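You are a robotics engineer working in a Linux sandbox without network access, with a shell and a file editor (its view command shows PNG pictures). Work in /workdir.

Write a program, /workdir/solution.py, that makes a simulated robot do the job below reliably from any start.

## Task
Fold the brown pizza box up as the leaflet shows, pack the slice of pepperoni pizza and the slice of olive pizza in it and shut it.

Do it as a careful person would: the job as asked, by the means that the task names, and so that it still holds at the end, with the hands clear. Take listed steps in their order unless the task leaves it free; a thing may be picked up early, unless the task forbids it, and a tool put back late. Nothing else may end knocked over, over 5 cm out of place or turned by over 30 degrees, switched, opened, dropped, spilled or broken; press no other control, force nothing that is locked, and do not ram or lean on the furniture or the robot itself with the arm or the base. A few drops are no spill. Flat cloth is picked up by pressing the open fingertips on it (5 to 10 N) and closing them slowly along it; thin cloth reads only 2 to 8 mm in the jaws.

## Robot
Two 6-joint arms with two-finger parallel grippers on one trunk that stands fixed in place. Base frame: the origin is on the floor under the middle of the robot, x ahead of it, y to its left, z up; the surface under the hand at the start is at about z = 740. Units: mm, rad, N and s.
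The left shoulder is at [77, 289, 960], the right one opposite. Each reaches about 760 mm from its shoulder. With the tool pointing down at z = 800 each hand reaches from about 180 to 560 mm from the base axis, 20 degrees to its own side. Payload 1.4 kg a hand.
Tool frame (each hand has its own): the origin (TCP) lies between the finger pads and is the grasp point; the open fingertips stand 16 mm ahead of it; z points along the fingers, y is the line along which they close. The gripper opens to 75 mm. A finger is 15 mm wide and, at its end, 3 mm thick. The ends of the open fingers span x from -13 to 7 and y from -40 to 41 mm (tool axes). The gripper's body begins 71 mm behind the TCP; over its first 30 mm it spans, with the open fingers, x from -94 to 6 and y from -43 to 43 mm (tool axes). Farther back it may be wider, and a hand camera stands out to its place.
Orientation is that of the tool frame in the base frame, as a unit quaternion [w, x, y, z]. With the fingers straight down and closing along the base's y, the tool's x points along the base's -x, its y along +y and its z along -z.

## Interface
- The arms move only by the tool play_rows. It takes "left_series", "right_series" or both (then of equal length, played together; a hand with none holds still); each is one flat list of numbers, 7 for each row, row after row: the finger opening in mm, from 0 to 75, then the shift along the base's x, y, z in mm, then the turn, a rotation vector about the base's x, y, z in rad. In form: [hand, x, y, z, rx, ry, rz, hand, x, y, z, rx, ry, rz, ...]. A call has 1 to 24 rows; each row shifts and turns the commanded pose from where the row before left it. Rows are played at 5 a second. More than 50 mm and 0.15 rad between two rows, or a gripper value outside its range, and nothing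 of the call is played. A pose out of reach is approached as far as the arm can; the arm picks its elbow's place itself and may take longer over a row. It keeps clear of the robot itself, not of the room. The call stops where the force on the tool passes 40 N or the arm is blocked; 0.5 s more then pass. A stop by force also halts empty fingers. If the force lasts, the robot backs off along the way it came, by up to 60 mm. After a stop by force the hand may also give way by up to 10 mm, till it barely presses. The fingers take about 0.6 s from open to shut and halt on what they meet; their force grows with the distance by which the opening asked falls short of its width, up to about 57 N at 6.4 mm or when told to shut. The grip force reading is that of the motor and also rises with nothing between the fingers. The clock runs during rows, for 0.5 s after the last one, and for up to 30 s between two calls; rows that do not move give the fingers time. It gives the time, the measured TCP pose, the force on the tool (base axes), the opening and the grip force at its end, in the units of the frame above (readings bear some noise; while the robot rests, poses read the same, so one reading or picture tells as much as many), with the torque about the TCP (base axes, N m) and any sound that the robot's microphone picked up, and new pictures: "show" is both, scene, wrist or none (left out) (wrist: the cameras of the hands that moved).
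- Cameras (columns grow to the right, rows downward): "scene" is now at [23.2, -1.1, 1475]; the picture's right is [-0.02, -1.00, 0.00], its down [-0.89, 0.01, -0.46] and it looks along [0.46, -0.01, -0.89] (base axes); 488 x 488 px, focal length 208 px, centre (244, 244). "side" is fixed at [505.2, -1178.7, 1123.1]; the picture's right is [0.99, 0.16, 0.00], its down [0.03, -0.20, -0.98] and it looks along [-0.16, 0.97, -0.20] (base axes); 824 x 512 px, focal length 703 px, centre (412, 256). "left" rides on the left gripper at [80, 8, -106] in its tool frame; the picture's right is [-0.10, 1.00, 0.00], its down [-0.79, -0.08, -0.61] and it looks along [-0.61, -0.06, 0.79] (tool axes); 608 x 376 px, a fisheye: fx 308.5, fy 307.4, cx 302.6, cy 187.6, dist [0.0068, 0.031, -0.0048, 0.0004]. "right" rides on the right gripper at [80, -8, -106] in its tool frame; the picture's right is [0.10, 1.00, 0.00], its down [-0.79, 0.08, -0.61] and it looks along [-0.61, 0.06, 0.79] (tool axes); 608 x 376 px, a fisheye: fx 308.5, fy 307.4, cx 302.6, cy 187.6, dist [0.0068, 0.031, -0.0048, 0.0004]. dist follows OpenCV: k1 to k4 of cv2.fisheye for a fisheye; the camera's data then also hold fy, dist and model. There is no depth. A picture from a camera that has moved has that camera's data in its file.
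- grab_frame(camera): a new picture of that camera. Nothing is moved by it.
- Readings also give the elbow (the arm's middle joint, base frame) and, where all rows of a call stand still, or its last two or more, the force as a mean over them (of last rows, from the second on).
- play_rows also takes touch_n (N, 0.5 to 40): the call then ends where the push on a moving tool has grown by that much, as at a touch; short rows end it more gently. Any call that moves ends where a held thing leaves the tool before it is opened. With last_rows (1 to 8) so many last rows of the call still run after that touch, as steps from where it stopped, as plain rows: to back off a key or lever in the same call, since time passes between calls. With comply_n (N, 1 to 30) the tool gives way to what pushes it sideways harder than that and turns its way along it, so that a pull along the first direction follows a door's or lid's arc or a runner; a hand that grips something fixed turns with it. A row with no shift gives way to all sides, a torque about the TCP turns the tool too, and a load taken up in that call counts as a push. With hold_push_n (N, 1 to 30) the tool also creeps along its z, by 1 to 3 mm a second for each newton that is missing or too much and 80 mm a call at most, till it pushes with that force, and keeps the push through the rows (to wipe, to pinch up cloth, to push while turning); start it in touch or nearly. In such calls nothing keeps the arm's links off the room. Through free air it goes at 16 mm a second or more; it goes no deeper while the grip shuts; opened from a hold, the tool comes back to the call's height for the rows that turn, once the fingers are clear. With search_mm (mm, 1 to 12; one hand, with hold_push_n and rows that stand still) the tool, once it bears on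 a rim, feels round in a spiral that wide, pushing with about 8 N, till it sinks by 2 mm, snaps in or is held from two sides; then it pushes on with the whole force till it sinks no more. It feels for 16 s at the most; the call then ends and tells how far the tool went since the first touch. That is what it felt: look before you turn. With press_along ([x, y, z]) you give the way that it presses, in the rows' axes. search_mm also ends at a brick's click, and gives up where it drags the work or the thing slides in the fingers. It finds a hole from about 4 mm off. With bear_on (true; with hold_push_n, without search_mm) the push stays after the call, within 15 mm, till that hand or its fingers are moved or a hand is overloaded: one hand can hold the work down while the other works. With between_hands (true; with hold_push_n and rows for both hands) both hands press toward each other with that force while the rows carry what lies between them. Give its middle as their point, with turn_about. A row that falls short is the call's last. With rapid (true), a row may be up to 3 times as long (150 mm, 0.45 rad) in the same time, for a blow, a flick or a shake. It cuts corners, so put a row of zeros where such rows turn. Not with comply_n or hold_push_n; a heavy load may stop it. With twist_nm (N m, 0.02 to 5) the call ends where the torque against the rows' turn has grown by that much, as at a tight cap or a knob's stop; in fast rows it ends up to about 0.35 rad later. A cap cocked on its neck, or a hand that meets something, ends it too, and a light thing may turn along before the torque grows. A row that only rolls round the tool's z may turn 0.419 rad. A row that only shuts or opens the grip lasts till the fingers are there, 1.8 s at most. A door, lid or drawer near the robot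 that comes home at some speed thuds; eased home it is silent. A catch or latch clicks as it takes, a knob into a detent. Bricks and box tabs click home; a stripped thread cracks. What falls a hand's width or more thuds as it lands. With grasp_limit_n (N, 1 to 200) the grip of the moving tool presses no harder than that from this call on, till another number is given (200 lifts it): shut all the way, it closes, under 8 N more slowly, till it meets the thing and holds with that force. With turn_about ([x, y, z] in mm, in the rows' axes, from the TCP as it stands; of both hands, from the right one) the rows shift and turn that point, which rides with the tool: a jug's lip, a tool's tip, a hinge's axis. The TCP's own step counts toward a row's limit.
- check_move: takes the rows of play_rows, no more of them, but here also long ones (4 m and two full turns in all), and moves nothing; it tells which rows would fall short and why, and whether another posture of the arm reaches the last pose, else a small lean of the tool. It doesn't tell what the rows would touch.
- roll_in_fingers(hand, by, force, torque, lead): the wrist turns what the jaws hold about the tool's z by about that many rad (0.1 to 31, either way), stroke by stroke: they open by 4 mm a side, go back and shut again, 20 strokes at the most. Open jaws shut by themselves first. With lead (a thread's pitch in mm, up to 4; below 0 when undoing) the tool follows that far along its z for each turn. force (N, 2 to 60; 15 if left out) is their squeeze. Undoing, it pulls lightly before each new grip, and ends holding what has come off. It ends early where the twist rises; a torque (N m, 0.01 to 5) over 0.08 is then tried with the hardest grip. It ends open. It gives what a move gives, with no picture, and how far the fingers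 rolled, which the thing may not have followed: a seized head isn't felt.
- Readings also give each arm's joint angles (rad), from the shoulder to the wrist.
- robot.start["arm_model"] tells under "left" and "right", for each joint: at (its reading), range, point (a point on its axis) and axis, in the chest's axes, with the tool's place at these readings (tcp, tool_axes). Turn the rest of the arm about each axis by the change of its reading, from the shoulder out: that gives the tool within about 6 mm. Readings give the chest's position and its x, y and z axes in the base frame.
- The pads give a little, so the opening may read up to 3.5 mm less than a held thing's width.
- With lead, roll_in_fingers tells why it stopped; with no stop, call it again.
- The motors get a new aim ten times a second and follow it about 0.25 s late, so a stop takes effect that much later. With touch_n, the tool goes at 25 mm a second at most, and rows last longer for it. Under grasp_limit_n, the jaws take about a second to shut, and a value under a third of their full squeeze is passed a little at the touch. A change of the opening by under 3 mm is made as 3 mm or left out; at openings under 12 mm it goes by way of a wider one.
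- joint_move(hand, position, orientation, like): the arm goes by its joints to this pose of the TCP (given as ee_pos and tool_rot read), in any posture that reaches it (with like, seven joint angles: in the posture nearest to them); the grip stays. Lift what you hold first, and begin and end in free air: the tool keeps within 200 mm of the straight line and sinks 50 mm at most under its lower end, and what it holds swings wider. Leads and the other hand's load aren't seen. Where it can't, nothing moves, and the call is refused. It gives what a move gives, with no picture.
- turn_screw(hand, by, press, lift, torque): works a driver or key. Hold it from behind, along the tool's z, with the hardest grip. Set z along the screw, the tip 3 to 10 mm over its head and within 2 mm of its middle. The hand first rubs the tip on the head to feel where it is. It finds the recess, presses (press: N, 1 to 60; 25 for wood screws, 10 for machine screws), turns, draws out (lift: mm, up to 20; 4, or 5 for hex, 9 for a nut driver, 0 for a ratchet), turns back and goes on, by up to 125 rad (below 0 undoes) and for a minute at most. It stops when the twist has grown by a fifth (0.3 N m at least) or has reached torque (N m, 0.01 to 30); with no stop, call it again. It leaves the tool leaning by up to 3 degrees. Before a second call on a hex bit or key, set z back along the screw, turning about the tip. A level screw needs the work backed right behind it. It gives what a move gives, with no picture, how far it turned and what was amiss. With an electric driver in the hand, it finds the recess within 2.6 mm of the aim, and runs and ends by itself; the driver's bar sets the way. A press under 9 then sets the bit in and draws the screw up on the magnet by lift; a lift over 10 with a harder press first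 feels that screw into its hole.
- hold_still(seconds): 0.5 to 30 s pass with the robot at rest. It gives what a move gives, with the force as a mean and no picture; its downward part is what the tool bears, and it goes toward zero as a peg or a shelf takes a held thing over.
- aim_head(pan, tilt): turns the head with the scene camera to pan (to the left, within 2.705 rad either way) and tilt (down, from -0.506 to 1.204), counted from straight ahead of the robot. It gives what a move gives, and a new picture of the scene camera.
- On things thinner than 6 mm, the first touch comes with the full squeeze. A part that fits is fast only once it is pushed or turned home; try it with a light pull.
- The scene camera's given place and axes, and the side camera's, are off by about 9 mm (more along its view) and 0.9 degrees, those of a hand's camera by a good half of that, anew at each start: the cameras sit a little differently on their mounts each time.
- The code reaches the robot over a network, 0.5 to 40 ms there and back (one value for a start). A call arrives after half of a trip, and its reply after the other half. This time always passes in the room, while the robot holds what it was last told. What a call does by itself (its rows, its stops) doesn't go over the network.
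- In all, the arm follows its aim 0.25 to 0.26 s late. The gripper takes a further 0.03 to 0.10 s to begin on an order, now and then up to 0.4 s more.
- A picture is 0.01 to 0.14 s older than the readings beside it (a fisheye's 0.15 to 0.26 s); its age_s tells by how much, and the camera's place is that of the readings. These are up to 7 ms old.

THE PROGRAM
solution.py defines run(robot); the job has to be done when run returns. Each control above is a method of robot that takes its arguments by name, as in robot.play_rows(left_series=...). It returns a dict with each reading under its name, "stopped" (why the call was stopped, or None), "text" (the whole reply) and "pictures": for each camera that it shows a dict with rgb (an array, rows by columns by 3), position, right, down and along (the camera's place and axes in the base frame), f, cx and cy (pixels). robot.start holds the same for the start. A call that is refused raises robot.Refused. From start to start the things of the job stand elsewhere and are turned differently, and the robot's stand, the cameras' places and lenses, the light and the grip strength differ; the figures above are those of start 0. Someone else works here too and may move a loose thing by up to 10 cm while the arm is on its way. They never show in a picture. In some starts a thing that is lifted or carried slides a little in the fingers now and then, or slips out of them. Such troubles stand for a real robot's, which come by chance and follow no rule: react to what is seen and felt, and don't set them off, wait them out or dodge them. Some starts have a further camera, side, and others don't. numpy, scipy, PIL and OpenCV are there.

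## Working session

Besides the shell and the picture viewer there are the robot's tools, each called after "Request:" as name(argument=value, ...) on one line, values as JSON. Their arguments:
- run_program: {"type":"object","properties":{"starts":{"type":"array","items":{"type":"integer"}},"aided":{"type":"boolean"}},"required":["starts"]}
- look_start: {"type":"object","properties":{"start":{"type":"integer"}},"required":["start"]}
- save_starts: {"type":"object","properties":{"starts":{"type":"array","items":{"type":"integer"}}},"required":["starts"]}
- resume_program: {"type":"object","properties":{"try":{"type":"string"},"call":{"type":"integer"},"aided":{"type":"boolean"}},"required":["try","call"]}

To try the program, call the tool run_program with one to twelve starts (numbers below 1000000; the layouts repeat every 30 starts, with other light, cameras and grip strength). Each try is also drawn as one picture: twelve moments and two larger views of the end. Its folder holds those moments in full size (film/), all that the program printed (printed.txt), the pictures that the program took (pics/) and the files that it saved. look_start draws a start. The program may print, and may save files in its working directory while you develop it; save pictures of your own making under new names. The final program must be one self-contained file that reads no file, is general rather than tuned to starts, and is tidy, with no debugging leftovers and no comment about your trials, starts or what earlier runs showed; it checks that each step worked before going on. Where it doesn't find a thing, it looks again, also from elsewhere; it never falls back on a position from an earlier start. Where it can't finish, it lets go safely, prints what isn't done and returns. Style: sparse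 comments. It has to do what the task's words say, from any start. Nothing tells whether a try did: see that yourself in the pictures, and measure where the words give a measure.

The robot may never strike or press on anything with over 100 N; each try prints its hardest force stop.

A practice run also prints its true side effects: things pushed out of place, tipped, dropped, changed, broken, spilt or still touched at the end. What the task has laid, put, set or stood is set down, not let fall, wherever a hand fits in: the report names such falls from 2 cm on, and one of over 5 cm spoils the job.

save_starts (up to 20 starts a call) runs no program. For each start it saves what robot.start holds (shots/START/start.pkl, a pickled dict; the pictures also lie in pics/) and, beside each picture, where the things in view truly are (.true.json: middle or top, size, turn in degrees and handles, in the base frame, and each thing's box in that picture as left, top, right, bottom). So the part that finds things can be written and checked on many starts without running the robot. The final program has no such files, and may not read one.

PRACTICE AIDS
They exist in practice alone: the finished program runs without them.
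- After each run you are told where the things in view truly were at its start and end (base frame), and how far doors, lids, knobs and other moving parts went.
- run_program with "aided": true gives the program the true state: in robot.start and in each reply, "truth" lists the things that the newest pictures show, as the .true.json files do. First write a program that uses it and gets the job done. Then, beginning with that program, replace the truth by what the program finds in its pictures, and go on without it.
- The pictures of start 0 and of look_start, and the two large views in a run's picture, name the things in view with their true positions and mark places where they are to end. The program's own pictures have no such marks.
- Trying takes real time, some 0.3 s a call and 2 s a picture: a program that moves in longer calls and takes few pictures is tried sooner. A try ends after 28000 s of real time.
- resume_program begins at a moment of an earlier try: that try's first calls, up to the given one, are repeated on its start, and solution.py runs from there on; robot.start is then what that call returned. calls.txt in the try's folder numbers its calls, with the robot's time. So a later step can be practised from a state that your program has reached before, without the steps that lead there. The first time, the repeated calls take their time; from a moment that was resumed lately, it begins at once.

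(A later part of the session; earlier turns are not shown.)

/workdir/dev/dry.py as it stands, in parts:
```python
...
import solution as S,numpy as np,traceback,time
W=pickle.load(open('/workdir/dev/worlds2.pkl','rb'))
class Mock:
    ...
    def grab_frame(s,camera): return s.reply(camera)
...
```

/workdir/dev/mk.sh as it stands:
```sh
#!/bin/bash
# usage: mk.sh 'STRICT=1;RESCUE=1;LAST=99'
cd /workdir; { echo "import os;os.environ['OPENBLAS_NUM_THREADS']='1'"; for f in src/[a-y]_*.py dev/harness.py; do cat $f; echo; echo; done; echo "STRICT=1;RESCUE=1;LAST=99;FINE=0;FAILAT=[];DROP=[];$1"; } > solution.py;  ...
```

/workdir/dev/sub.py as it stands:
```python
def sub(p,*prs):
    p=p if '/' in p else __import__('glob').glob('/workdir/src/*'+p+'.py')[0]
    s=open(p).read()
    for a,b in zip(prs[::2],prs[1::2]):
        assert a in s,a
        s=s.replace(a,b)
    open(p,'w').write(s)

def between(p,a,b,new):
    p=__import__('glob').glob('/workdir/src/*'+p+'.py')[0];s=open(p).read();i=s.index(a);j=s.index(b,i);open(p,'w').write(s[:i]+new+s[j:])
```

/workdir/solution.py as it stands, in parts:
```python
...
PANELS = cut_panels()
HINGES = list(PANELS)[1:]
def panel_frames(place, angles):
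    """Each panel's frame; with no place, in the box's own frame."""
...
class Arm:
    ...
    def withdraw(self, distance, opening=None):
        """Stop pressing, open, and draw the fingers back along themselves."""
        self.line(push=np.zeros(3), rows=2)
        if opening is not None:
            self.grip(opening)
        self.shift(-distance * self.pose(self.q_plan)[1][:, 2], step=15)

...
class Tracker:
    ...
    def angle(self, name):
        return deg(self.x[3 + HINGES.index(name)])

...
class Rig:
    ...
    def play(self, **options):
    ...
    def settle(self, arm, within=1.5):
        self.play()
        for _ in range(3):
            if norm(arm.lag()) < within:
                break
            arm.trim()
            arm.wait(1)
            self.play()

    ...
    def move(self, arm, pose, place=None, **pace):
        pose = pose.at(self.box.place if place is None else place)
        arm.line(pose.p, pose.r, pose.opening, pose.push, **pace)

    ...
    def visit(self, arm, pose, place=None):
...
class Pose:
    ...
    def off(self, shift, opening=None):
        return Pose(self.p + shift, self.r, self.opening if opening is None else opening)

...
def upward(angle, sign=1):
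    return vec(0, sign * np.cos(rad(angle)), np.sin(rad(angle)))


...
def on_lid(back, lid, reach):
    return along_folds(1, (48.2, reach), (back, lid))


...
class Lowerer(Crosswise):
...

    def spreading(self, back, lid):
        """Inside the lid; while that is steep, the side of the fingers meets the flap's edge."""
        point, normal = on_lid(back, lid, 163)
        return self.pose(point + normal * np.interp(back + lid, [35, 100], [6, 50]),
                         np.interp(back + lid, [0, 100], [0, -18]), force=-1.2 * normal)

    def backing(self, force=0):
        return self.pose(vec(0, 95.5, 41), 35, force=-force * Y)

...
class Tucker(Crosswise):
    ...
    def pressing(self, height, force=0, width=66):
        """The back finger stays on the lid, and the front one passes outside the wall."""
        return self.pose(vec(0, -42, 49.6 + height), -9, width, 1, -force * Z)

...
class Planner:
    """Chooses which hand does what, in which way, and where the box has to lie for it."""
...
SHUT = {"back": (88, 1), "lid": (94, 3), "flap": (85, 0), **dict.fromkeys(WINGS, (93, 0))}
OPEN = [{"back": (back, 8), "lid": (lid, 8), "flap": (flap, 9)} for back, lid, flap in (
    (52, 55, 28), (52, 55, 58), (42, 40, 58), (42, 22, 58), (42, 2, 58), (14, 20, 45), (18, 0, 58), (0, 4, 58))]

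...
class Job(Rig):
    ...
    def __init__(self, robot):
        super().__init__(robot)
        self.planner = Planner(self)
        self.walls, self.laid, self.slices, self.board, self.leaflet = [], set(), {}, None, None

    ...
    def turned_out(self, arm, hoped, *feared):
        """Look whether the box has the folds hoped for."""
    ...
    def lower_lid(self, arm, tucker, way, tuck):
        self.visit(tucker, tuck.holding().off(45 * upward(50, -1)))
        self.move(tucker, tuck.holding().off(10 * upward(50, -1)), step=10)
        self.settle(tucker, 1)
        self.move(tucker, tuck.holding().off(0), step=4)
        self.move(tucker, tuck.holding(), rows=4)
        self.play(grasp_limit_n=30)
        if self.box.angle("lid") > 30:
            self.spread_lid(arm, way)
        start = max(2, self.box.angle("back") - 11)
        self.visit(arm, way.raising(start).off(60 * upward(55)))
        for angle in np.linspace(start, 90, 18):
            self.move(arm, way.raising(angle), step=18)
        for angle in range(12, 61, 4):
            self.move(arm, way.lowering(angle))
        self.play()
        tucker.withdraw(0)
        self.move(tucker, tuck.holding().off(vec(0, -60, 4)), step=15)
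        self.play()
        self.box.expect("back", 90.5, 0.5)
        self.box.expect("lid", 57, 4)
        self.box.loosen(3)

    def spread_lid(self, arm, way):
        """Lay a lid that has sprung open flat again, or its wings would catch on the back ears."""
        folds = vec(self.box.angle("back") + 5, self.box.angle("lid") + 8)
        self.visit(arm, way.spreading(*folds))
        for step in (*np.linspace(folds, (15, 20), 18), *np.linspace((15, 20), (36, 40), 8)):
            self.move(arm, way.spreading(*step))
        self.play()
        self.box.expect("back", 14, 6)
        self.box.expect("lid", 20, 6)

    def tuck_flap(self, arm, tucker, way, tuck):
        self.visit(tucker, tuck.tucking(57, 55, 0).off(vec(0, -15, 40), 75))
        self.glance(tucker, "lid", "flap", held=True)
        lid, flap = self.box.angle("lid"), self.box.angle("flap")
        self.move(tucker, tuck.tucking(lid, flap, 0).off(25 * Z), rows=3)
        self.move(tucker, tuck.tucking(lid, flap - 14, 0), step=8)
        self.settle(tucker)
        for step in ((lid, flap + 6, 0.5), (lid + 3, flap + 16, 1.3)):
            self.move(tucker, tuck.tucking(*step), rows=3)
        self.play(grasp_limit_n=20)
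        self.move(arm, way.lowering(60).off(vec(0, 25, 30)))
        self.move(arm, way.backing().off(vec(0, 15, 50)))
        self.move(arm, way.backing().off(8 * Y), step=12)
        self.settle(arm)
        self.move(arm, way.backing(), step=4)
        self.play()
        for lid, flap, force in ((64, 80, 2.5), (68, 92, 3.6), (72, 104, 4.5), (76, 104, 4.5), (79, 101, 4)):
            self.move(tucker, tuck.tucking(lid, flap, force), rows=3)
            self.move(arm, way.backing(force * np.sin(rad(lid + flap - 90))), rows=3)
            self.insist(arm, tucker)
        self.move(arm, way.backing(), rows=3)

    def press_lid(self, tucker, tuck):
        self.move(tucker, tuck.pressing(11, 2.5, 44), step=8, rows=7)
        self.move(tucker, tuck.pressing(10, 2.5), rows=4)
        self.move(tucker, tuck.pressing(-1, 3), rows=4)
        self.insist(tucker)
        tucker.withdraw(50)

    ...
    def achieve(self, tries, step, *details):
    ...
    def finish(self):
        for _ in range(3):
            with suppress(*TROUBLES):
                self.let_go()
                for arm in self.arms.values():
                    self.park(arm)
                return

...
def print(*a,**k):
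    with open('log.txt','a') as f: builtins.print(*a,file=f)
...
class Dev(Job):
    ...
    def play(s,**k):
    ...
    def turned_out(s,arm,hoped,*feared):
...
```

Request:
resume_program(try="082_start101", call=765, aided=true)

```text
start 101: the program ran to its end; ended at 1632 s after 5 calls; force stops 0; side effects: pizza box lid is still touched; picture: runs/088_start101/film.png
truly, at the start (base frame, mm): brown pizza box middle [357.0, 203.0, 741.0], turned -28.0 degrees; slice of pepperoni pizza middle [405.0, -140.0, 761.0], turned 128.0 degrees; brown pizza box inside top [358.0, 204.0, 743.0], turned -28.0 degrees; slice of olive pizza middle [486.0, -210.0, 761.0], turned -50.0 degrees; brown pizza box front wall middle [302.0, 101.0, 741.0], turned to -0.0 degrees (shut 90.0, open 0.0); brown pizza box left side middle [260.0, 256.0, 741.0], turned to 0.0 degrees (shut 90.0, open 0.0); brown pizza box right side middle [454.0, 150.0, 741.0], turned to 0.0 degrees (shut 90.0, open 0.0); brown pizza box wall top middle [289.0, 77.0, 741.0], turned to -0.0 degrees (shut 90.0, open 0.0); brown pizza box back wall middle [412.0, 305.0, 741.0], turned to -0.0 degrees (shut 90.0, open 0.0); brown pizza box left front ear middle [204.0, 152.0, 741.0], turned to -0.0 degrees (shut 90.0, open 0.0); brown pizza box right front ear middle [398.0, 47.0, 741.0], turned to -0.0 degrees (shut 90.0, open 0.0); brown pizza box inner wall middle [276.0, 53.0, 741.0], turned to 0.0 degrees (shut 90.0, open 0.0); brown pizza box left back ear middle [315.0, 357.0, 741.0], turned to 0.0 degrees (shut 90.0, open 0.0); brown pizza box right back ear middle [509.0, 252.0, 741.0], turned to 0.0 degrees (shut 90.0, open 0.0); brown pizza box lid middle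 [465.0, 402.0, 741.0], turned to 0.0 degrees (shut 90.0, open 0.0); brown pizza box left lid wing middle [378.0, 453.0, 741.0], turned to 0.0 degrees (shut 90.0, open 0.0)
truly, at the end (base frame, mm): brown pizza box middle [326.0, 118.0, 741.0], turned 1.0 degrees; brown pizza box inside top [326.0, 119.0, 743.0], turned 1.0 degrees; brown pizza box wall top middle [327.0, 29.0, 790.0], turned to 90.0 degrees (shut 90.0, open 0.0); brown pizza box lid flap middle [327.0, 37.0, 763.0], turned to 85.7 degrees (shut 90.0, open 0.0); brown pizza box back wall middle [324.0, 210.0, 766.0], turned to 88.1 degrees (shut 90.0, open 0.0); brown pizza box front wall middle [328.0, 26.0, 766.0], turned to 89.4 degrees (shut 90.0, open 0.0); brown pizza box right back ear middle [384.0, 207.0, 766.0], turned to 90.2 degrees (shut 90.0, open 0.0); brown pizza box left front ear middle [270.0, 28.0, 766.0], turned to 89.6 degrees (shut 90.0, open 0.0); brown pizza box left back ear middle [264.0, 205.0, 766.0], turned to 90.2 degrees (shut 90.0, open 0.0); brown pizza box lid middle [326.0, 124.0, 786.0], turned to 94.1 degrees (shut 90.0, open 0.0); brown pizza box left lid wing middle [244.0, 120.0, 767.0], turned to 92.3 degrees (shut 90.0, open 0.0); brown pizza box right lid wing middle [408.0, 124.0, 767.0], turned to 89.9 degrees (shut 90.0, open 0.0); brown pizza box left side middle [239.0, 116.0, 766.0], turned to 89.6 degrees (shut 90.0, open 0.0); brown pizza box right side middle [412.0, 120.0, 766.0], turned to 89.6 degrees (shut 90.0, open 0.0); wooden serving board middle [446.0, -175.0, 746.0], turned -132.0 degrees; pizza box leaflet middle [688.0, 213.0, 873.0], turned -101.0 degrees
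truly, parts that move: brown pizza box front wall turns from 90 (shut) to 0 (open) degrees: -0 at the start, -0 to 89.4 on the way, 89.4 at the end; brown pizza box left side turns from 90 (shut) to 0 (open) degrees: 0 at the start, 0 to 89.6 on the way, 89.6 at the end; brown pizza box right side turns from 90 (shut) to 0 (open) degrees: 0 at the start, 0 to 89.6 on the way, 89.6 at the end; brown pizza box wall top turns from 90 (shut) to 0 (open) degrees: -0 at the start, -0 to 90 on the way, 90 at the end; brown pizza box back wall turns from 90 (shut) to 0 (open) degrees: -0 at the start, -0 to 90.5 on the way, 88.1 at the end; brown pizza box left front ear turns from 90 (shut) to 0 (open) degrees: -0 at the start, -0 to 89.6 on the way, 89.6 at the end; brown pizza box right front ear turns from 90 (shut) to 0 (open) degrees: -0 at the start, -0 to -0 on the way, -0 at the end; brown pizza box inner wall turns from 90 (shut) to 0 (open) degrees: 0 at the start, 0 to 0 on the way, 0 at the end
```

```bash
cd /workdir && cut -c1-330 runs/088_start101/log.txt | tail -5
```

```text
    774 exp:2834 l[ 3. 93. 44.] lag[-2.6 2.2 -2.8] w0.0 g40.8 F[ 0. 0. -1.] r[ 2. -62. 55.] lag[-2. -1.2 1.7] w43.9 g0.4 F[-2. -2. 1.] | back=89 lid=87 flap=92 325 122 741 1.0 0
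    775 exp:2835 r[ 1. -64. 57.] lag[ -1.4 -10.7 -3. ] w66.1 g0.0 F[2. 3. 3.] | back=87 flap=90 326 118 741 1.0 0
    776 exp:2836 r[ -1. -74. 41.] lag[ 1.3 -0.3 2.7] w66.3 g0.3 F[0. 0. 2.] | lid=94 flap=86 326 118 741 1.0 0
    777 exp:2836 r[ -1. -74. 40.] lag[ 0.9 -0.6 3.1] w66.3 g0.2 F[-0. 0. 3.] |  326 118 741 1.0 0
    778 exp:2836 r[ -1. -74. 40.] lag[ 1. -0.6 3.6] w66.3 g0.7 F[-1. 0. 2.] |  326 118 741 1.0 0
```

```bash
cd /workdir && cat > /tmp/e3.py <<'EOF'
import sys; sys.path.insert(0,'/workdir/dev')
from sub import *
sub('job','''tuck.pressing(11, 2.5, 44), step=8, rows=7)
        self.move(tucker, tuck.pressing(10, 2.5), rows=4)
        self.move(tucker, tuck.pressing(-1, 3), rows=4)
''','''tuck.pressing(14, 2.5, 46), step=8, rows=7)
        self.move(tucker, tuck.pressing(16, 2.5), rows=4)
        self.move(tucker, tuck.pressing(0, 3), rows=5)
''')
EOF
python3 /tmp/e3.py; dev/mk.sh 'STRICT=0;RESCUE=0'; cat >> solution.py <<'EOF'
FROM=("081_start101",771,"081_start101/ck15",{})
def exp(s):
    print('turned out',s.turned_out(s.right,SHUT,*OPEN))
    print(s.achieve(3,s.shut));s.finish();s.robot.grab_frame(camera='scene');print('FINAL',s.robot.live)
EOF
```

```text
(no output)
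```

Request:
resume_program(try="081_start101", call=771, aided=true)

```text
start 101: the program ran to its end; ended at 1784 s after 75 calls; force stops 3, the hardest at 48 N; side effects: none; picture: runs/089_start101/film.png
truly, at the start (base frame, mm): brown pizza box middle [357.0, 203.0, 741.0], turned -28.0 degrees; slice of pepperoni pizza middle [405.0, -140.0, 761.0], turned 128.0 degrees; brown pizza box inside top [358.0, 204.0, 743.0], turned -28.0 degrees; slice of olive pizza middle [486.0, -210.0, 761.0], turned -50.0 degrees; brown pizza box front wall middle [302.0, 101.0, 741.0], turned to -0.0 degrees (shut 90.0, open 0.0); brown pizza box left side middle [260.0, 256.0, 741.0], turned to 0.0 degrees (shut 90.0, open 0.0); brown pizza box right side middle [454.0, 150.0, 741.0], turned to 0.0 degrees (shut 90.0, open 0.0); brown pizza box wall top middle [289.0, 77.0, 741.0], turned to -0.0 degrees (shut 90.0, open 0.0); brown pizza box back wall middle [412.0, 305.0, 741.0], turned to -0.0 degrees (shut 90.0, open 0.0); brown pizza box left front ear middle [204.0, 152.0, 741.0], turned to -0.0 degrees (shut 90.0, open 0.0); brown pizza box right front ear middle [398.0, 47.0, 741.0], turned to -0.0 degrees (shut 90.0, open 0.0); brown pizza box inner wall middle [276.0, 53.0, 741.0], turned to 0.0 degrees (shut 90.0, open 0.0); brown pizza box left back ear middle [315.0, 357.0, 741.0], turned to 0.0 degrees (shut 90.0, open 0.0); brown pizza box right back ear middle [509.0, 252.0, 741.0], turned to 0.0 degrees (shut 90.0, open 0.0); brown pizza box lid middle [465.0, 402.0, 741.0], turned to 0.0 degrees (shut 90.0, open 0.0); brown pizza box left lid wing middle [378.0, 453.0, 741.0], turned to 0.0 degrees (shut 90.0, open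 0.0)
truly, at the end (base frame, mm): brown pizza box middle [330.0, 139.0, 741.0], turned -1.0 degrees; slice of pepperoni pizza middle [322.0, 106.0, 752.0], turned 59.0 degrees; brown pizza box inside top [330.0, 140.0, 743.0], turned -1.0 degrees; slice of olive pizza middle [375.0, 147.0, 752.0], turned 31.0 degrees; brown pizza box lid flap middle [333.0, 295.0, 955.0], turned to 24.7 degrees (shut 90.0, open 0.0); brown pizza box left lid wing middle [252.0, 270.0, 858.0], turned to 91.7 degrees (shut 90.0, open 0.0); brown pizza box lid middle [333.0, 286.0, 851.0], turned to 50.0 degrees (shut 90.0, open 0.0); brown pizza box right lid wing middle [415.0, 266.0, 858.0], turned to 89.1 degrees (shut 90.0, open 0.0); brown pizza box left back ear middle [272.0, 228.0, 766.0], turned to 90.4 degrees (shut 90.0, open 0.0); brown pizza box back wall middle [333.0, 251.0, 754.0], turned to 30.5 degrees (shut 90.0, open 0.0); brown pizza box right back ear middle [392.0, 226.0, 766.0], turned to 89.8 degrees (shut 90.0, open 0.0); brown pizza box left side middle [244.0, 140.0, 766.0], turned to 89.5 degrees (shut 90.0, open 0.0); brown pizza box right side middle [417.0, 137.0, 766.0], turned to 89.5 degrees (shut 90.0, open 0.0)
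truly, parts that move: brown pizza box front wall turns from 90 (shut) to 0 (open) degrees: -0 at the start, -0 to 90.7 on the way, 89.4 at the end; brown pizza box left side turns from 90 (shut) to 0 (open) degrees: 0 at the start, 0 to 89.5 on the way, 89.5 at the end; brown pizza box right side turns from 90 (shut) to 0 (open) degrees: 0 at the start, 0 to 89.8 on the way, 89.5 at the end; brown pizza box wall top turns from 90 (shut) to 0 (open) degrees: -0 at the start, -0 to 91.9 on the way, 91.9 at the end; brown pizza box back wall turns from 90 (shut) to 0 (open) degrees: -0 at the start, -0 to 90.5 on the way, 30.5 at the end; brown pizza box left front ear turns from 90 (shut) to 0 (open) degrees: -0 at the start, -0 to 91 on the way, 89.6 at the end; brown pizza box right front ear turns from 90 (shut) to 0 (open) degrees: -0 at the start, -0 to -0 on the way, -0 at the end; brown pizza box inner wall turns from 90 (shut) to 0 (open) degrees: 0 at the start, 0 to 89.2 on the way, 87.3 at the end
```

```bash
cd /workdir && grep -v "lower_lid:25[0-9][0-9] r.*|  \|travel.*|  \|tuck_flap.*|  " runs/089_start101/log.txt | sed 's/^ *//; s/\. / /g; s/\.\]/]/g; s/\[ /[/g' | cut -c1-200
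```

```text
RESUMED /workdir/runs/081_start101/ck15.key
775 turned_out:1905 r[-37 -89 191] lag[-1.4 -0.8 -3.3] w75.0 g0.1 F[-1 -1 -0] |  327 133 741 -1.0 0
L776 recognise 1 [2.4 -0.9 -0.3] back=58/87 lid=48/55 flap=20/25 w+=89/90 w-=91/92
turned out False
plan [335.7 138.8   0.7] l:Lowereroff0.0,fli0.0,pit10.0,cos2.0 r:Tuckeroff0.0,fli0.0,pit0.0,cos1.0 0s
779 inspect:1894 r[-16 -33 149] lag[-0.9 -1.3 -4.6] w75.0 g0.0 F[-2 -2 -0] |  327 133 741 -1.0 0
L780 r ok0.67 e[3.6 -0.9 -0.4] lid=54-6 
782 lower_lid:2511 r[1 -95 59] lag[-0.8 -1.9 -5.1] w10.0 g0.1 F[-1 -1 1] | back=51 327 133 741 -1.0 0
789 spread_lid:2537 l[0 186 181] lag[-0.2 -47.9 14.5] w0.0 g40.9 F[0 -0 -1] | back=17 lid=35 327 136 741 -1.0 0
790 spread_lid:2537 l[-1 143 194] lag[1 -4.5 0.9] w0.0 g41.1 F[-1 0 -1] |  327 136 741 -1.0 0
792 lower_lid:2523 l[-1 195 170] lag[0.9 -190.3 -67.4] w0.0 g41.0 F[1 0 0] | back=27 lid=43 327 137 741 -1.0 0
! 793 stopped in row 17 (left hand): the force on the tool passed its limit at 48 N (the readings are from after the
793 lower_lid:2523 l[-2 56 171] lag[2.3 -51.2 -68.4] w0.0 g0.1 F[-1 2 1] | back=51 lid=68 be-=99 329 135 741 -2.0 0
! 795 FAILED stopped in row 17 (left hand): the force on the to shut:2494 lower_lid:2523 play:2710 play:1135
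796 let_go:2588 r[9 -111 114] lag[-5.4 -1.3 -3.2] w33.5 g0.0 F[-1 -0 -1] | be+=99 329 135 741 -2.0 0
797 travel:1200 l[-95 347 227] lag[-3 1 2.4] w0.0 g0.1 F[-2 -2 -0] | be+=90 be-=90 329 135 741 -2.0 0
798 travel:1200 r[-12 -71 143] lag[-3.1 -4.4 -2.7] w75.0 g0.1 F[-1 -2 0] | lid=51 329 135 741 -2.0 0
799 turned_out:1905 r[-14 -75 142] lag[-1.7 -0.4 -1.4] w75.0 g0.1 F[-2 -2 -0] |  329 135 741 -2.0 0
L800 recognise 4 [3.8 -2  -1 ] back=48/51 lid=27/51 flap=58/25 w+=89/90 w-=91/92
plan [339.2 139.5  -0.3] l:Lowereroff0.0,fli0.0,pit10.0,cos2.0 r:Tuckeroff0.0,fli0.0,pit0.0,cos1.0 0s
803 inspect:1894 r[-17 -35 145] lag[-1.3 0.6 -0.4] w75.0 g0.0 F[-2 -2 -0] |  329 135 741 -2.0 0
L804 r ok0.73 e[4.4 -1.6 -0.9] lid=51-25 flap=25+29 BAD
805 travel:1200 r[-6 -123 74] lag[2.9 4.5 6 ] w8.7 g0.0 F[0 1 -2] | back=33 329 135 741 -2.0 0
812 lower_lid:2523 l[-4 55 174] lag[4.3 -50.3 -71 ] w0.0 g0.0 F[-1 6 8] | back=50 lid=69 be-=92 330 136 741 -2.0 0
! 813 stopped in row 6 (left hand): the force on the tool passed its limit at 48 N (the readings are from after the 
813 lower_lid:2523 l[-5 52 173] lag[5 -47.3 -70.3] w0.0 g0.2 F[-1 3 5] | back=52 be-=104 330 135 741 -2.0 0
! 815 FAILED stopped in row 6 (left hand): the force on the too shut:2494 lower_lid:2523 play:2710 play:1135
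816 let_go:2588 r[6 -112 111] lag[-4.8 -0.9 -1.1] w33.9 g0.0 F[0 1 -1] | be+=107 330 135 741 -2.0 0
817 let_go:2588 l[-9 69 241] lag[-2.4 -1.8 1.5] w0.0 g0.1 F[1 0 -0] | lid=55 be+=90 be-=90 330 135 741 -2.0 0
818 travel:1200 l[-106 343 228] lag[0.2 2.7 1.8] w0.0 g0.2 F[0 -1 -0] | lid=50 330 135 741 -2.0 0
820 turned_out:1905 r[-15 -76 140] lag[-1 0.4 0.6] w74.5 g0.0 F[-1 -2 -0] |  330 135 741 -2.0 0
L821 recognise 1 [4.8 -2.2 -0.8] back=34/52 lid=49/50 flap=30/25 w+=90/90 w-=92/92
plan [340.5 139.8  -0 ] l:Lowereroff20.0,fli0.0,pit10.0,cos3.0 r:Tuckeroff20.0,fli0.0,pit10.0,cos2.0 0s
824 inspect:1894 r[-19 -34 142] lag[0.9 0.2 2.1] w74.5 g0.0 F[-2 -2 -1] |  330 135 741 -2.0 0
L825 r ok0.75 e[4.9 -1.6 -0.7] flap=25+4 
826 travel:1200 r[14 -122 75] lag[3.2 3.2 5.4] w9.7 g0.0 F[1 1 0] | back=32 330 135 741 -2.0 0
832 travel:1200 l[18 72 187] lag[2.2 0.7 3.4] w0.0 g0.0 F[1 0 1] | top=92 inner=87 330 138 741 -1.0 0
833 spread_lid:2537 l[20 184 181] lag[0.2 -45.7 14.5] w0.0 g0.1 F[0 -0 -0] | back=15 lid=34 330 138 741 -1.0 0
834 spread_lid:2537 l[19 142 193] lag[0.5 -3.4 1.8] w0.0 g0.0 F[-2 0 -1] |  330 138 741 -1.0 0
836 lower_lid:2523 l[20 194 171] lag[0.3 -189.5 -68.4] w0.0 g0.1 F[2 1 0] | back=27 lid=44 330 138 741 -1.0 0
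! 837 stopped in row 17 (left hand): the force on the tool passed its limit at 45 N (the readings are from after the
837 lower_lid:2523 l[14 55 176] lag[5.7 -50.2 -73.2] w0.0 g0.0 F[-1 3 3] | back=50 lid=69 be+=101 330 138 741 -1.0 0
! 839 stopped (right hand): the held thing left the tool; the commanded pose is now the measured one
! 839 FAILED stopped in row 17 (left hand): the force on the to shut:2494 lower_lid:2523 play:2710 play:1135
840 let_go:2588 r[24 -108 118] lag[-4 -2.6 -4.9] w33.3 g0.1 F[0 1 -1] | be-=102 330 139 741 -1.0 0
841 travel:1200 l[-103 347 227] lag[-2.2 -1 1.8] w0.0 g0.0 F[0 0 -1] | lid=50 be+=90 be-=90 330 139 741 -1.0 0
842 travel:1200 r[-37 -60 141] lag[-2.5 -5.3 -5 ] w74.5 g0.2 F[-1 -2 0] | back=30 330 139 741 -1.0 0
843 turned_out:1905 r[-38 -66 139] lag[-1 0.8 -2.4] w74.5 g0.1 F[-1 -2 -0] |  330 139 741 -1.0 0
L844 recognise 5 [5.1 -4.1 -0.2] back=51/30 lid=20/50 flap=58/25 w+=90/90 w-=92/92
False
FINAL {'back': 30.5, 'lid': 50.0, 'flap': 24.7, ('side', 1): 89.5, ('back ear', 1): 89.8, ('wing', 1): 89.1, ('side', -1): 89.5, ('back ear', -1): 90.4, ('wing', -1): 91.7}
```

```bash
cd /workdir && python3 - <<'EOF'
import solution as S, numpy as np
np.set_printoptions(precision=1,suppress=True)
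for k in (('wing',1),('back ear',1),('side',1),'lid','back','flap'):
    print(k,S.PANELS[k][0],S.PANELS[k][1],S.PANELS[k][3][:,:2].tolist())
def wing(b,l):
    f=np.zeros(14)
    for h,a in {**{k:90 for k in S.HINGES},'back':b,'lid':l}.items(): f[S.HINGES.index(h)]=np.radians(a)
    F=S.panel_frames(None,f);p,r=F[('wing',1)];w=p+S.PANELS[('wing',1)][3]@r.T
    p,r=F[('back ear',1)];e=p+S.PANELS[('back ear',1)][3]@r.T
    return w,e
print(wing(90,90)[1])
for s in((53,55),(58,50),(62,62),(51,68),(50,35),(45,45),(75,60),(90,60)): print(s,wing(*s)[0][:,1:].round().tolist(),wing(*s)[0][0,0])
EOF
```

```text
('wing', 1) lid [ 82. 238.   0.] [[82.0, 146.5], [90.0, 148.3], [100.0, 154.0], [107.0, 162.5], [113.0, 172.0], [122.0, 191.0], [122.0, 290.5], [82.0, 306.4]]
('back ear', 1) ('side', 1) [111.   88.3   0. ] [[89.7, 88.3], [132.7, 88.3], [132.7, 124.5], [123.5, 144.0], [89.7, 144.0]]
('side', 1) base [86.5  0.   0. ] [[86.5, -88.3], [134.7, -88.3], [134.7, 88.3], [86.5, 88.3]]
lid back [  0.  139.7   0. ] [[82.0, 139.7], [82.0, 312.8], [-82.0, 312.8], [-82.0, 139.7]]
back base [ 0.  91.5  0. ] [[86.3, 91.5], [86.3, 139.7], [-86.3, 139.7], [-86.3, 91.5]]
flap lid [  0.  312.8   0. ] [[78.0, 312.8], [66.0, 353.5], [-66.0, 353.5], [-78.0, 312.8]]
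[[86.5 88.3  3.2]
 [86.5 88.3 46.2]
 [50.3 88.3 46.2]
 [30.8 88.3 37. ]
 [30.8 88.3  3.2]]
(53, 55) [[118.0, 45.0], [110.0, 44.0], [99.0, 47.0], [90.0, 52.0], [81.0, 60.0], [67.0, 75.0], [36.0, 170.0], [69.0, 197.0]] 82.0
(58, 50) [[115.0, 47.0], [107.0, 47.0], [96.0, 49.0], [86.0, 55.0], [78.0, 62.0], [63.0, 77.0], [32.0, 172.0], [66.0, 199.0]] 82.0
(62, 62) [[110.0, 48.0], [103.0, 45.0], [91.0, 44.0], [81.0, 47.0], [70.0, 52.0], [52.0, 63.0], [-3.0, 145.0], [21.0, 181.0]] 82.0
(51, 68) [[119.0, 43.0], [111.0, 41.0], [99.0, 41.0], [89.0, 45.0], [79.0, 51.0], [62.0, 63.0], [14.0, 150.0], [41.0, 183.0]] 82.0
(50, 35) [[123.0, 44.0], [115.0, 46.0], [106.0, 53.0], [100.0, 62.0], [94.0, 72.0], [87.0, 92.0], [96.0, 191.0], [137.0, 203.0]] 82.0
(45, 45) [[126.0, 41.0], [118.0, 43.0], [108.0, 48.0], [101.0, 57.0], [95.0, 66.0], [86.0, 85.0], [86.0, 185.0], [126.0, 201.0]] 82.0
(75, 60) [[99.0, 51.0], [92.0, 47.0], [81.0, 44.0], [70.0, 45.0], [59.0, 47.0], [39.0, 55.0], [-31.0, 125.0], [-14.0, 164.0]] 82.0
(90, 60) [[86.0, 52.0], [80.0, 46.0], [70.0, 40.0], [59.0, 38.0], [48.0, 38.0], [27.0, 39.0], [-59.0, 89.0], [-53.0, 132.0]] 82.0
```

```bash
cd /workdir && cat > /tmp/e4.py <<'EOF'
import sys; sys.path.insert(0,'/workdir/dev')
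from sub import *
between('job','''        if self.box.angle("lid") > 30:''','''        self.play()
        tucker.withdraw(0)''','''        path = way.closing_again() if self.lowered else way.closing(max(2, self.box.angle("back") - 11))
        self.visit(arm, path[0].off(60 * upward(55)))
        for pose in path:
            self.move(arm, pose, step=18)
''')
between('job','    def spread_lid','    def tuck_flap','')
sub('job','''        self.play()
        tucker.withdraw(0)''','''        self.play()
        self.lowered = True
        tucker.withdraw(0)''',
'''        self.planner = Planner(self)
''','''        self.planner, self.lowered = Planner(self), False
''',
'(42, 40, 58), (42, 22, 58), (42, 2, 58), (14, 20, 45), (18, 0, 58), (0, 4, 58))]','(38, 42, 50), (42, 22, 58), (42, 2, 58), (18, 0, 58))]')
between('moves','    def spreading','    def backing','''    def closing(self, start):
        return [*map(self.raising, np.linspace(start, 90, 18)), *map(self.lowering, range(12, 61, 4))]

    def closing_again(self):
        """A creased lid is pushed next to its crease first, or its wings would catch on the ears."""
        path = []
        for back, reach in (*np.linspace((10, 12), (90, 12), 16), *np.linspace((90, 12), (90, 105), 14)):
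            point, normal = on_lid(back, 62, reach)
            path.append(self.pose(point + np.interp(back, [10, 35], [35, 2.5]) * Y, 35,
                                  force=normal * 5.5 * max(back - 45, 0) / (reach + 24)))
        return path

''')
EOF
python3 /tmp/e4.py; dev/mk.sh 'STRICT=0;RESCUE=0'; cat >> solution.py <<'EOF'
FROM=("081_start101",771,"081_start101/ck15",{'lowered':True})
def exp(s):
    print('turned out',s.turned_out(s.right,SHUT,*OPEN))
    print(s.achieve(2,s.shut));s.finish();s.robot.grab_frame(camera='scene');print('FINAL',s.robot.live)
EOF
```

```text
(no output)
```

Request:
resume_program(try="081_start101", call=771, aided=true)

```text
start 101: the program ran to its end; ended at 1784 s after 101 calls; force stops 0; side effects: none; picture: runs/090_start101/film.png
truly, at the start (base frame, mm): brown pizza box middle [357.0, 203.0, 741.0], turned -28.0 degrees; slice of pepperoni pizza middle [405.0, -140.0, 761.0], turned 128.0 degrees; brown pizza box inside top [358.0, 204.0, 743.0], turned -28.0 degrees; slice of olive pizza middle [486.0, -210.0, 761.0], turned -50.0 degrees; brown pizza box front wall middle [302.0, 101.0, 741.0], turned to -0.0 degrees (shut 90.0, open 0.0); brown pizza box left side middle [260.0, 256.0, 741.0], turned to 0.0 degrees (shut 90.0, open 0.0); brown pizza box right side middle [454.0, 150.0, 741.0], turned to 0.0 degrees (shut 90.0, open 0.0); brown pizza box wall top middle [289.0, 77.0, 741.0], turned to -0.0 degrees (shut 90.0, open 0.0); brown pizza box back wall middle [412.0, 305.0, 741.0], turned to -0.0 degrees (shut 90.0, open 0.0); brown pizza box left front ear middle [204.0, 152.0, 741.0], turned to -0.0 degrees (shut 90.0, open 0.0); brown pizza box right front ear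 middle [398.0, 47.0, 741.0], turned to -0.0 degrees (shut 90.0, open 0.0); brown pizza box inner wall middle [276.0, 53.0, 741.0], turned to 0.0 degrees (shut 90.0, open 0.0); brown pizza box left back ear middle [315.0, 357.0, 741.0], turned to 0.0 degrees (shut 90.0, open 0.0); brown pizza box right back ear middle [509.0, 252.0, 741.0], turned to 0.0 degrees (shut 90.0, open 0.0); brown pizza box lid middle [465.0, 402.0, 741.0], turned to 0.0 degrees (shut 90.0, open 0.0); brown pizza box left lid wing middle [378.0, 453.0, 741.0], turned to 0.0 degrees (shut 90.0, open 0.0)
truly, at the end (base frame, mm): brown pizza box middle [327.0, 86.0, 741.0], turned 0.0 degrees; slice of pepperoni pizza middle [320.0, 59.0, 752.0], turned 60.0 degrees; brown pizza box inside top [327.0, 88.0, 743.0], turned 0.0 degrees; slice of olive pizza middle [372.0, 102.0, 752.0], turned 34.0 degrees; brown pizza box lid middle [326.0, 185.0, 862.0], turned to 55.1 degrees (shut 90.0, open 0.0); brown pizza box lid flap middle [327.0, 157.0, 964.0], turned to -2.3 degrees (shut 90.0, open 0.0); brown pizza box left lid wing middle [245.0, 165.0, 860.0], turned to 91.6 degrees (shut 90.0, open 0.0); brown pizza box back wall middle [326.0, 193.0, 760.0], turned to 50.5 degrees (shut 90.0, open 0.0); brown pizza box left back ear middle [267.0, 175.0, 766.0], turned to 88.4 degrees (shut 90.0, open 0.0); brown pizza box right lid wing middle [409.0, 167.0, 860.0], turned to 89.9 degrees (shut 90.0, open 0.0); brown pizza box right back ear middle [386.0, 175.0, 766.0], turned to 88.6 degrees (shut 90.0, open 0.0)
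truly, parts that move: brown pizza box front wall turns from 90 (shut) to 0 (open) degrees: -0 at the start, -0 to 90.6 on the way, 89.4 at the end; brown pizza box left side turns from 90 (shut) to 0 (open) degrees: 0 at the start, 0 to 89.5 on the way, 89.5 at the end; brown pizza box right side turns from 90 (shut) to 0 (open) degrees: 0 at the start, 0 to 89.6 on the way, 89.5 at the end; brown pizza box wall top turns from 90 (shut) to 0 (open) degrees: -0 at the start, -0 to 90.2 on the way, 90.2 at the end; brown pizza box back wall turns from 90 (shut) to 0 (open) degrees: -0 at the start, -0 to 90.5 on the way, 50.5 at the end; brown pizza box left front ear turns from 90 (shut) to 0 (open) degrees: -0 at the start, -0 to -0 on the way, -0 at the end; brown pizza box right front ear turns from 90 (shut) to 0 (open) degrees: -0 at the start, -0 to -0 on the way, -0 at the end; brown pizza box inner wall turns from 90 (shut) to 0 (open) degrees: 0 at the start, 0 to 89 on the way, 88.9 at the end
```

```bash
cd /workdir && grep -v "lower_lid:25[0-9][0-9] r.*|  \|travel.*|  \|tuck_flap.*|  " runs/090_start101/log.txt | sed 's/^ *//; s/\. / /g; s/\.\]/]/g; s/\[ /[/g' | cut -c1-200
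```

```text
RESUMED /workdir/runs/081_start101/ck15.key
775 turned_out:1911 r[-37 -89 191] lag[-2 -0.3 -3.3] w75.0 g0.0 F[-1 -1 -0] |  327 133 741 -1.0 0
L776 recognise 1 [3.4 -1.3 -0.5] back=57/51 lid=50/55 flap=17/25 w+=89/90 w-=91/92
turned out False
plan [336.6 138.3   0.5] l:Lowereroff0.0,fli0.0,pit10.0,cos2.0 r:Tuckeroff0.0,fli0.0,pit0.0,cos1.0 0s
779 inspect:1900 r[-17 -33 148] lag[-0.5 -1.4 -3.5] w75.0 g0.1 F[-2 -2 -0] |  327 133 741 -1.0 0
L780 r ok0.63 e[3.6 -1.1 -0.5] back=51+7 flap=25-6 
786 lower_lid:2525 l[-1 66 62] lag[1.6 -63.4 37.7] w0.0 g40.3 F[2 2 1] | back=90 lid=73 flap=26 327 137 741 -1.0 0
787 lower_lid:2525 l[-3 4 96] lag[3.6 -1.6 3.8] w0.0 g40.3 F[1 0 -1] | back=85 327 137 741 -1.0 0
L791 r ok0.79 e[3.7 -3.1 -0.9] back=85+5 lid=71-5 flap=26-9 BAD
796 tuck_flap:2543 r[-2 -80 113] lag[1.9 0.6 2.6] w34.3 g0.0 F[0 -1 2] | lid=76 flap=29 327 137 741 -1.0 0
804 tuck_flap:2553 l[-0 91 43] lag[0.4 4.7 -1.6] w0.0 g41.1 F[1 1 -0] r[4 -53 104] lag[-4.2 -10.7 -4.4] w34.3 g0.0 F[1 -0 1] | back=87 lid=78 327 128 741 -1.0 0
805 tuck_flap:2553 l[-1 91 44] lag[0.8 5.5 -2.2] w0.0 g40.8 F[-0 -0 -0] r[-0 -58 95] lag[0.4 -5.7 4.5] w34.3 g0.1 F[-1 0 0] | lid=81 327 128 741 -1.0 0
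808 tuck_flap:2553 l[-2 87 46] lag[1.5 9.4 -4.2] w0.0 g41.1 F[2 0 -1] r[1 -53 84] lag[-1 -8.5 2.8] w34.3 g0.1 F[-0 0 0] | lid=84 327 124 741 0.0 0
811 tuck_flap:2553 l[-2 87 45] lag[1.9 9 -3.4] w0.0 g40.5 F[1 1 -0] r[-1 -57 67] lag[1.2 -5.8 7.9] w34.1 g0.1 F[0 1 1] | back=90 lid=87 flap=25 327 123 741 0.0 0
813 tuck_flap:2553 l[-2 86 46] lag[2.1 10.1 -4.3] w0.0 g40.7 F[0 0 -1] r[1 -49 71] lag[-1.2 -16 -5.8] w34.3 g0.1 F[1 1 -0] | back=88 327 123 741 0.0 0
815 tuck_flap:2553 l[0 93 42] lag[-0.1 3.3 0.3] w0.0 g40.5 F[0 -0 -0] r[2 -57 66] lag[-1.6 -8 -0.2] w34.1 g0.1 F[1 2 4] | back=90 flap=20 327 123 741 0.0 0
816 press_lid:2560 l[0 94 42] lag[-0.1 2.2 0.2] w0.0 g40.4 F[2 -0 -1] r[3 -63 60] lag[-3 -11.2 -15.1] w65.8 g0.1 F[1 1 12] | lid=89 flap=-0 327 111 741 0.0 0
817 press_lid:2560 r[3 -65 58] lag[-3.4 -10 -13.3] w65.6 g0.2 F[-0 3 16] | flap=-19 327 111 741 0.0 0
818 press_lid:2560 r[3 -66 56] lag[-2.8 -8.9 -11.8] w65.5 g0.0 F[0 5 14] | flap=-37 327 111 741 0.0 0
819 shut:2505 l[2 115 95] lag[-1.2 -0.7 -2.8] w0.0 g40.3 F[0 -1 -0] r[-1 -78 94] lag[1.4 -4.2 -0.2] w66.1 g0.1 F[-0 -0 -1] | back=86 lid=82 flap=-4 327 110 741 0.0 0
821 travel:1200 r[-38 -90 185] lag[1.3 -1.1 2.3] w75.0 g0.0 F[-2 -1 -1] | back=51 lid=54 flap=-2 327 110 741 0.0 0
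822 turned_out:1911 r[-39 -92 185] lag[2.1 1.1 2.9] w75.0 g0.1 F[-1 -1 -1] |  327 110 741 0.0 0
L823 recognise 3 [6.2 -5.1 -0.5] back=62/51 lid=41/54 flap=15/-2 w+=89/90 w-=91/92
plan [338.9 111.9   2.1] l:Lowereroff0.0,fli0.0,pit0.0,cos0.0 r:Tuckeroff0.0,fli0.0,pit0.0,cos1.0 0s
826 inspect:1900 r[-19 -34 142] lag[0.5 0.4 2.5] w75.0 g0.0 F[-1 -1 -0] |  327 110 741 0.0 0
L827 r ok0.69 e[5.3 -3.3 -0.4] back=51+15 lid=54-13 flap=-2+16 BAD
835 lower_lid:2525 l[-0 62 62] lag[0.2 -59.9 36.5] w0.0 g40.9 F[1 1 -0] | back=90 lid=72 327 110 741 0.0 0
836 lower_lid:2525 l[-3 3 95] lag[2.7 -0.9 3.7] w0.0 g40.6 F[1 0 -2] | back=85 327 110 741 0.0 0
L840 r ok0.82 e[4  -3.4 -0.3] back=84+4 lid=71-5 flap=-2+2 
842 tuck_flap:2543 r[-3 -81 118] lag[3 1.7 4.7] w34.3 g0.1 F[0 -0 0] | lid=78 327 110 741 0.0 0
851 tuck_flap:2553 l[1 88 46] lag[-0.6 7.1 -4.6] w0.0 g40.2 F[2 2 -0] r[3 -54 103] lag[-3.2 -9.9 -3.6] w34.3 g0.1 F[-0 -1 2] | back=87 327 100 741 0.0 0
852 tuck_flap:2553 l[1 88 46] lag[-0.6 7.4 -4.8] w0.0 g41.2 F[1 0 -1] r[0 -56 97] lag[-0.4 -7.6 2.7] w34.3 g0.0 F[-0 -0 1] | lid=80 327 99 741 0.0 0
855 tuck_flap:2553 l[0 86 47] lag[-0.2 9.6 -5.9] w0.0 g40.8 F[0 0 -0] r[-1 -54 80] lag[0.5 -7.6 6.1] w34.2 g0.1 F[-0 -0 1] | lid=85 327 95 741 0.0 0
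858 tuck_flap:2553 l[-1 85 47] lag[1 10.6 -5.6] w0.0 g40.6 F[0 -0 -0] r[-3 -62 64] lag[2.8 -0.7 10.3] w34.2 g0.0 F[0 1 0] | back=90 lid=88 327 95 741 0.0 0
860 tuck_flap:2553 l[-0 84 47] lag[0.5 11.8 -5.6] w0.0 g41.4 F[1 1 -1] r[-1 -51 72] lag[0.6 -14.4 -6.1] w34.3 g0.0 F[-0 -1 1] | back=88 327 95 741 0.0 0
861 tuck_flap:2553 l[0 87 45] lag[-0.4 8.8 -4.4] w0.0 g41.0 F[0 0 -0] r[0 -56 66] lag[-0.2 -8.7 0.1] w34.2 g0.0 F[-1 -1 1] | back=90 327 95 741 0.0 0
863 press_lid:2560 l[-1 93 41] lag[0.5 2.5 -0.2] w0.0 g40.2 F[0 -1 -0] r[1 -67 58] lag[-1.3 -7.9 -13.5] w65.8 g0.0 F[-0 2 12] | flap=-27 327 86 741 0.0 0
864 press_lid:2560 r[1 -67 56] lag[-1.4 -7.2 -12 ] w65.6 g0.1 F[-1 3 13] | lid=90 flap=-40 327 86 741 0.0 0
865 press_lid:2560 r[2 -67 52] lag[-1.9 -7.1 -7.2] w65.5 g0.1 F[-1 3 11] | back=88 lid=94 flap=-59 327 86 741 0.0 0
866 shut:2505 l[6 115 94] lag[-5.4 -1.5 -2.3] w0.0 g40.8 F[1 -1 -1] r[-3 -79 96] lag[2.9 -3.8 -2 ] w66.0 g0.0 F[0 -0 -1] | back=86 lid=82 flap=-4 327 86 741 0.0 0
867 travel:1200 l[-83 377 230] lag[-4.3 -1.2 -1.2] w0.0 g41.2 F[0 -1 -1] | flap=-3 327 86 741 0.0 0
868 travel:1200 r[-38 -90 186] lag[1.3 -1 1.8] w75.0 g0.0 F[1 0 0] | back=50 lid=55 327 86 741 0.0 0
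869 turned_out:1911 r[-40 -91 186] lag[3.4 -0.2 1.6] w75.0 g0.1 F[0 -0 0] |  327 86 741 0.0 0
L870 recognise 3 [6  -6.3 -0.4] back=62/50 lid=41/55 flap=16/-3 w+=89/90 w-=91/92
False
FINAL {'back': 50.5, 'lid': 55.1, 'flap': -2.3, ('back ear', 1): 88.6, ('wing', 1): 89.9, ('back ear', -1): 88.4, ('wing', -1): 91.6}
```

```bash
cd /workdir && sed -i 's/^FROM=("081_start101",771,/FROM=("082_start101",773,/' solution.py
```

```text
(no output)
```

Request:
resume_program(try="082_start101", call=773, aided=true)

```text
start 101: the program ran to its end; ended at 1718 s after 54 calls; force stops 0; side effects: none; picture: runs/091_start101/film.png
truly, at the start (base frame, mm): brown pizza box middle [357.0, 203.0, 741.0], turned -28.0 degrees; slice of pepperoni pizza middle [405.0, -140.0, 761.0], turned 128.0 degrees; brown pizza box inside top [358.0, 204.0, 743.0], turned -28.0 degrees; slice of olive pizza middle [486.0, -210.0, 761.0], turned -50.0 degrees; brown pizza box front wall middle [302.0, 101.0, 741.0], turned to -0.0 degrees (shut 90.0, open 0.0); brown pizza box left side middle [260.0, 256.0, 741.0], turned to 0.0 degrees (shut 90.0, open 0.0); brown pizza box right side middle [454.0, 150.0, 741.0], turned to 0.0 degrees (shut 90.0, open 0.0); brown pizza box wall top middle [289.0, 77.0, 741.0], turned to -0.0 degrees (shut 90.0, open 0.0); brown pizza box back wall middle [412.0, 305.0, 741.0], turned to -0.0 degrees (shut 90.0, open 0.0); brown pizza box left front ear middle [204.0, 152.0, 741.0], turned to -0.0 degrees (shut 90.0, open 0.0); brown pizza box right front ear middle [398.0, 47.0, 741.0], turned to -0.0 degrees (shut 90.0, open 0.0); brown pizza box inner wall middle [276.0, 53.0, 741.0], turned to 0.0 degrees (shut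 90.0, open 0.0); brown pizza box left back ear middle [315.0, 357.0, 741.0], turned to 0.0 degrees (shut 90.0, open 0.0); brown pizza box right back ear middle [509.0, 252.0, 741.0], turned to 0.0 degrees (shut 90.0, open 0.0); brown pizza box lid middle [465.0, 402.0, 741.0], turned to 0.0 degrees (shut 90.0, open 0.0); brown pizza box left lid wing middle [378.0, 453.0, 741.0], turned to 0.0 degrees (shut 90.0, open 0.0)
truly, at the end (base frame, mm): brown pizza box middle [329.0, 115.0, 741.0], turned 2.0 degrees; brown pizza box inside top [328.0, 117.0, 743.0], turned 2.0 degrees; brown pizza box back wall middle [325.0, 207.0, 766.0], turned to 87.7 degrees (shut 90.0, open 0.0); brown pizza box right back ear middle [385.0, 206.0, 766.0], turned to 89.7 degrees (shut 90.0, open 0.0); brown pizza box lid middle [328.0, 122.0, 786.0], turned to 94.5 degrees (shut 90.0, open 0.0); brown pizza box left lid wing middle [247.0, 116.0, 767.0], turned to 91.8 degrees (shut 90.0, open 0.0); brown pizza box left side middle [242.0, 112.0, 766.0], turned to 89.6 degrees (shut 90.0, open 0.0)
truly, parts that move: brown pizza box front wall turns from 90 (shut) to 0 (open) degrees: -0 at the start, -0 to 90.6 on the way, 89.4 at the end; brown pizza box left side turns from 90 (shut) to 0 (open) degrees: 0 at the start, 0 to 89.6 on the way, 89.6 at the end; brown pizza box right side turns from 90 (shut) to 0 (open) degrees: 0 at the start, 0 to 89.6 on the way, 89.6 at the end; brown pizza box wall top turns from 90 (shut) to 0 (open) degrees: -0 at the start, -0 to 89.9 on the way, 89.9 at the end; brown pizza box back wall turns from 90 (shut) to 0 (open) degrees: -0 at the start, -0 to 90.8 on the way, 87.7 at the end; brown pizza box left front ear turns from 90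 (shut) to 0 (open) degrees: -0 at the start, -0 to 89.6 on the way, 89.6 at the end; brown pizza box right front ear turns from 90 (shut) to 0 (open) degrees: -0 at the start, -0 to -0 on the way, -0 at the end; brown pizza box inner wall turns from 90 (shut) to 0 (open) degrees: 0 at the start, 0 to 89.2 on the way, 89.2 at the end
```

```bash
cd /workdir && grep -v "lower_lid:25[0-9][0-9] r.*|  \|travel.*|  \|tuck_flap.*|  " runs/091_start101/log.txt | sed 's/^ *//; s/\. / /g; s/\.\]/]/g; s/\[ /[/g' | cut -c1-200
```

```text
RESUMED /workdir/runs/081_start101/ck15.key
777 turned_out:1911 r[-38 -89 191] lag[0.2 -1.3 -2.9] w75.0 g0.0 F[-2 -1 -0] |  326 120 741 1.0 0
L778 recognise 3 [4.8 -2.3 -0.6] back=57/50 lid=44/50 flap=48/52 w+=89/90 w-=91/92
turned out False
plan [337.3 124.4   3.1] l:Lowereroff0.0,fli0.0,pit0.0,cos0.0 r:Tuckeroff0.0,fli0.0,pit0.0,cos1.0 0s
781 inspect:1900 r[-17 -32 149] lag[-0.8 -1.9 -4.7] w75.0 g0.1 F[-2 -2 -1] |  326 120 741 1.0 0
L782 r ok0.70 e[4.7 -1.6 -0.5] back=50+8 lid=50-6 flap=53-5 
786 lower_lid:2520 r[4 -90 43] lag[-3.9 -0.6 3 ] w10.2 g5.5 F[-3 -7 21] | be+=88 326 124 741 2.0 0
788 lower_lid:2525 l[2 74 59] lag[-1.5 -72 40.2] w0.0 g40.8 F[2 6 4] | back=91 lid=72 be+=98 be-=98 326 124 741 2.0 0
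789 lower_lid:2525 l[-0 5 94] lag[0.4 -2.7 4.4] w0.0 g40.6 F[-0 0 -0] | back=86 be+=90 be-=90 326 124 741 2.0 0
L793 r ok0.85 e[4  -2.9 -0.8] back=85+4 lid=71-5 flap=54+3 
798 tuck_flap:2543 r[-1 -70 101] lag[0.7 -0.9 1.2] w33.5 g0.5 F[1 -1 1] | lid=74 flap=69 326 124 741 2.0 0
802 tuck_flap:2549 l[1 99 41] lag[-1.4 -3.1 0.2] w0.0 g41.1 F[1 2 -2] | flap=73 326 122 741 1.0 0
803 tuck_flap:2553 l[2 96 41] lag[-1.6 -0.9 0.3] w0.0 g40.6 F[3 1 -1] r[-0 -63 112] lag[0.4 -1.6 2.2] w33.5 g0.4 F[-0 -1 -1] | lid=70 flap=84 327 120 741 1.0 0
804 tuck_flap:2553 l[2 95 41] lag[-1.6 0.7 -0.3] w0.0 g40.8 F[2 4 -1] r[-2 -61 100] lag[2.2 -3.2 -0.4] w33.7 g1.1 F[-0 -2 2] | lid=73 flap=99 326 119 741 1.0 0
807 tuck_flap:2553 l[2 94 42] lag[-1.6 1.1 -0.5] w0.0 g40.3 F[2 3 -2] r[-2 -57 88] lag[2.2 -4 -1.6] w33.8 g0.8 F[-0 -4 2] | lid=76 flap=112 326 119 741 1.0 0
810 tuck_flap:2553 l[2 94 42] lag[-1.9 1.2 -0.6] w0.0 g40.8 F[1 4 -3] r[-4 -56 80] lag[4.3 -6.9 -5.2] w33.9 g1.6 F[-1 -3 2] | lid=79 flap=115 326 119 742 1.0 0
812 tuck_flap:2553 l[1 93 42] lag[-1.5 2.4 -1.1] w0.0 g40.6 F[0 3 -1] r[-1 -61 73] lag[0.6 -2.5 2 ] w34.0 g2.4 F[-1 -2 0] | lid=81 327 118 741 2.0 0
814 tuck_flap:2553 l[2 93 42] lag[-1.7 2.5 -1.1] w0.0 g40.4 F[1 3 -2] r[-2 -61 64] lag[2.1 -3.9 2 ] w34.0 g1.9 F[-0 -2 2] | lid=84 flap=112 327 118 741 2.0 0
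816 press_lid:2560 l[1 95 41] lag[-1 0.8 -0.1] w0.0 g41.0 F[1 0 -1] r[-0 -79 40] lag[0.2 4.4 4.3] w66.0 g0.1 F[-0 -0 4] | back=88 lid=94 flap=86 329 115 741 2.0 0
817 press_lid:2560 r[-1 -78 40] lag[0.8 3 4.2] w66.0 g0.1 F[-0 -0 2] |  329 115 741 2.0 0
818 press_lid:2560 r[-2 -76 41] lag[1.6 1.4 3.8] w66.0 g0.0 F[-1 -0 1] |  329 115 741 2.0 0
819 shut:2505 l[3 114 95] lag[-2.8 -0.6 -3 ] w0.0 g40.9 F[0 0 -1] r[2 -81 95] lag[-2.2 -1.6 -0.8] w66.0 g0.0 F[-1 -0 -2] |  329 115 741 2.0 0
822 turned_out:1911 r[-39 -93 185] lag[2.2 1.4 2.4] w75.0 g0.1 F[-0 -0 1] |  329 115 741 2.0 0
L823 recognise 0 [3.5 -8.9  0 ] back=85/88 lid=93/94 flap=85/86 w+=93/90 w-=93/92
824 covered:2511 r[-42 -77 185] lag[2.2 1.3 2.4] w75.0 g0.0 F[-0 -0 0] |  329 115 741 2.0 0
S825 pepperoni [241.5  86.5 104 ] 0.46 [-90.3  -2   39.7]
S825 olive [350.2  189.4 -166.5] 0.41 [-29.8  54.9 160.2]
True
FINAL {'back': 87.7, 'lid': 94.5, ('back ear', 1): 89.7, ('side', -1): 89.6, ('wing', -1): 91.8}
```

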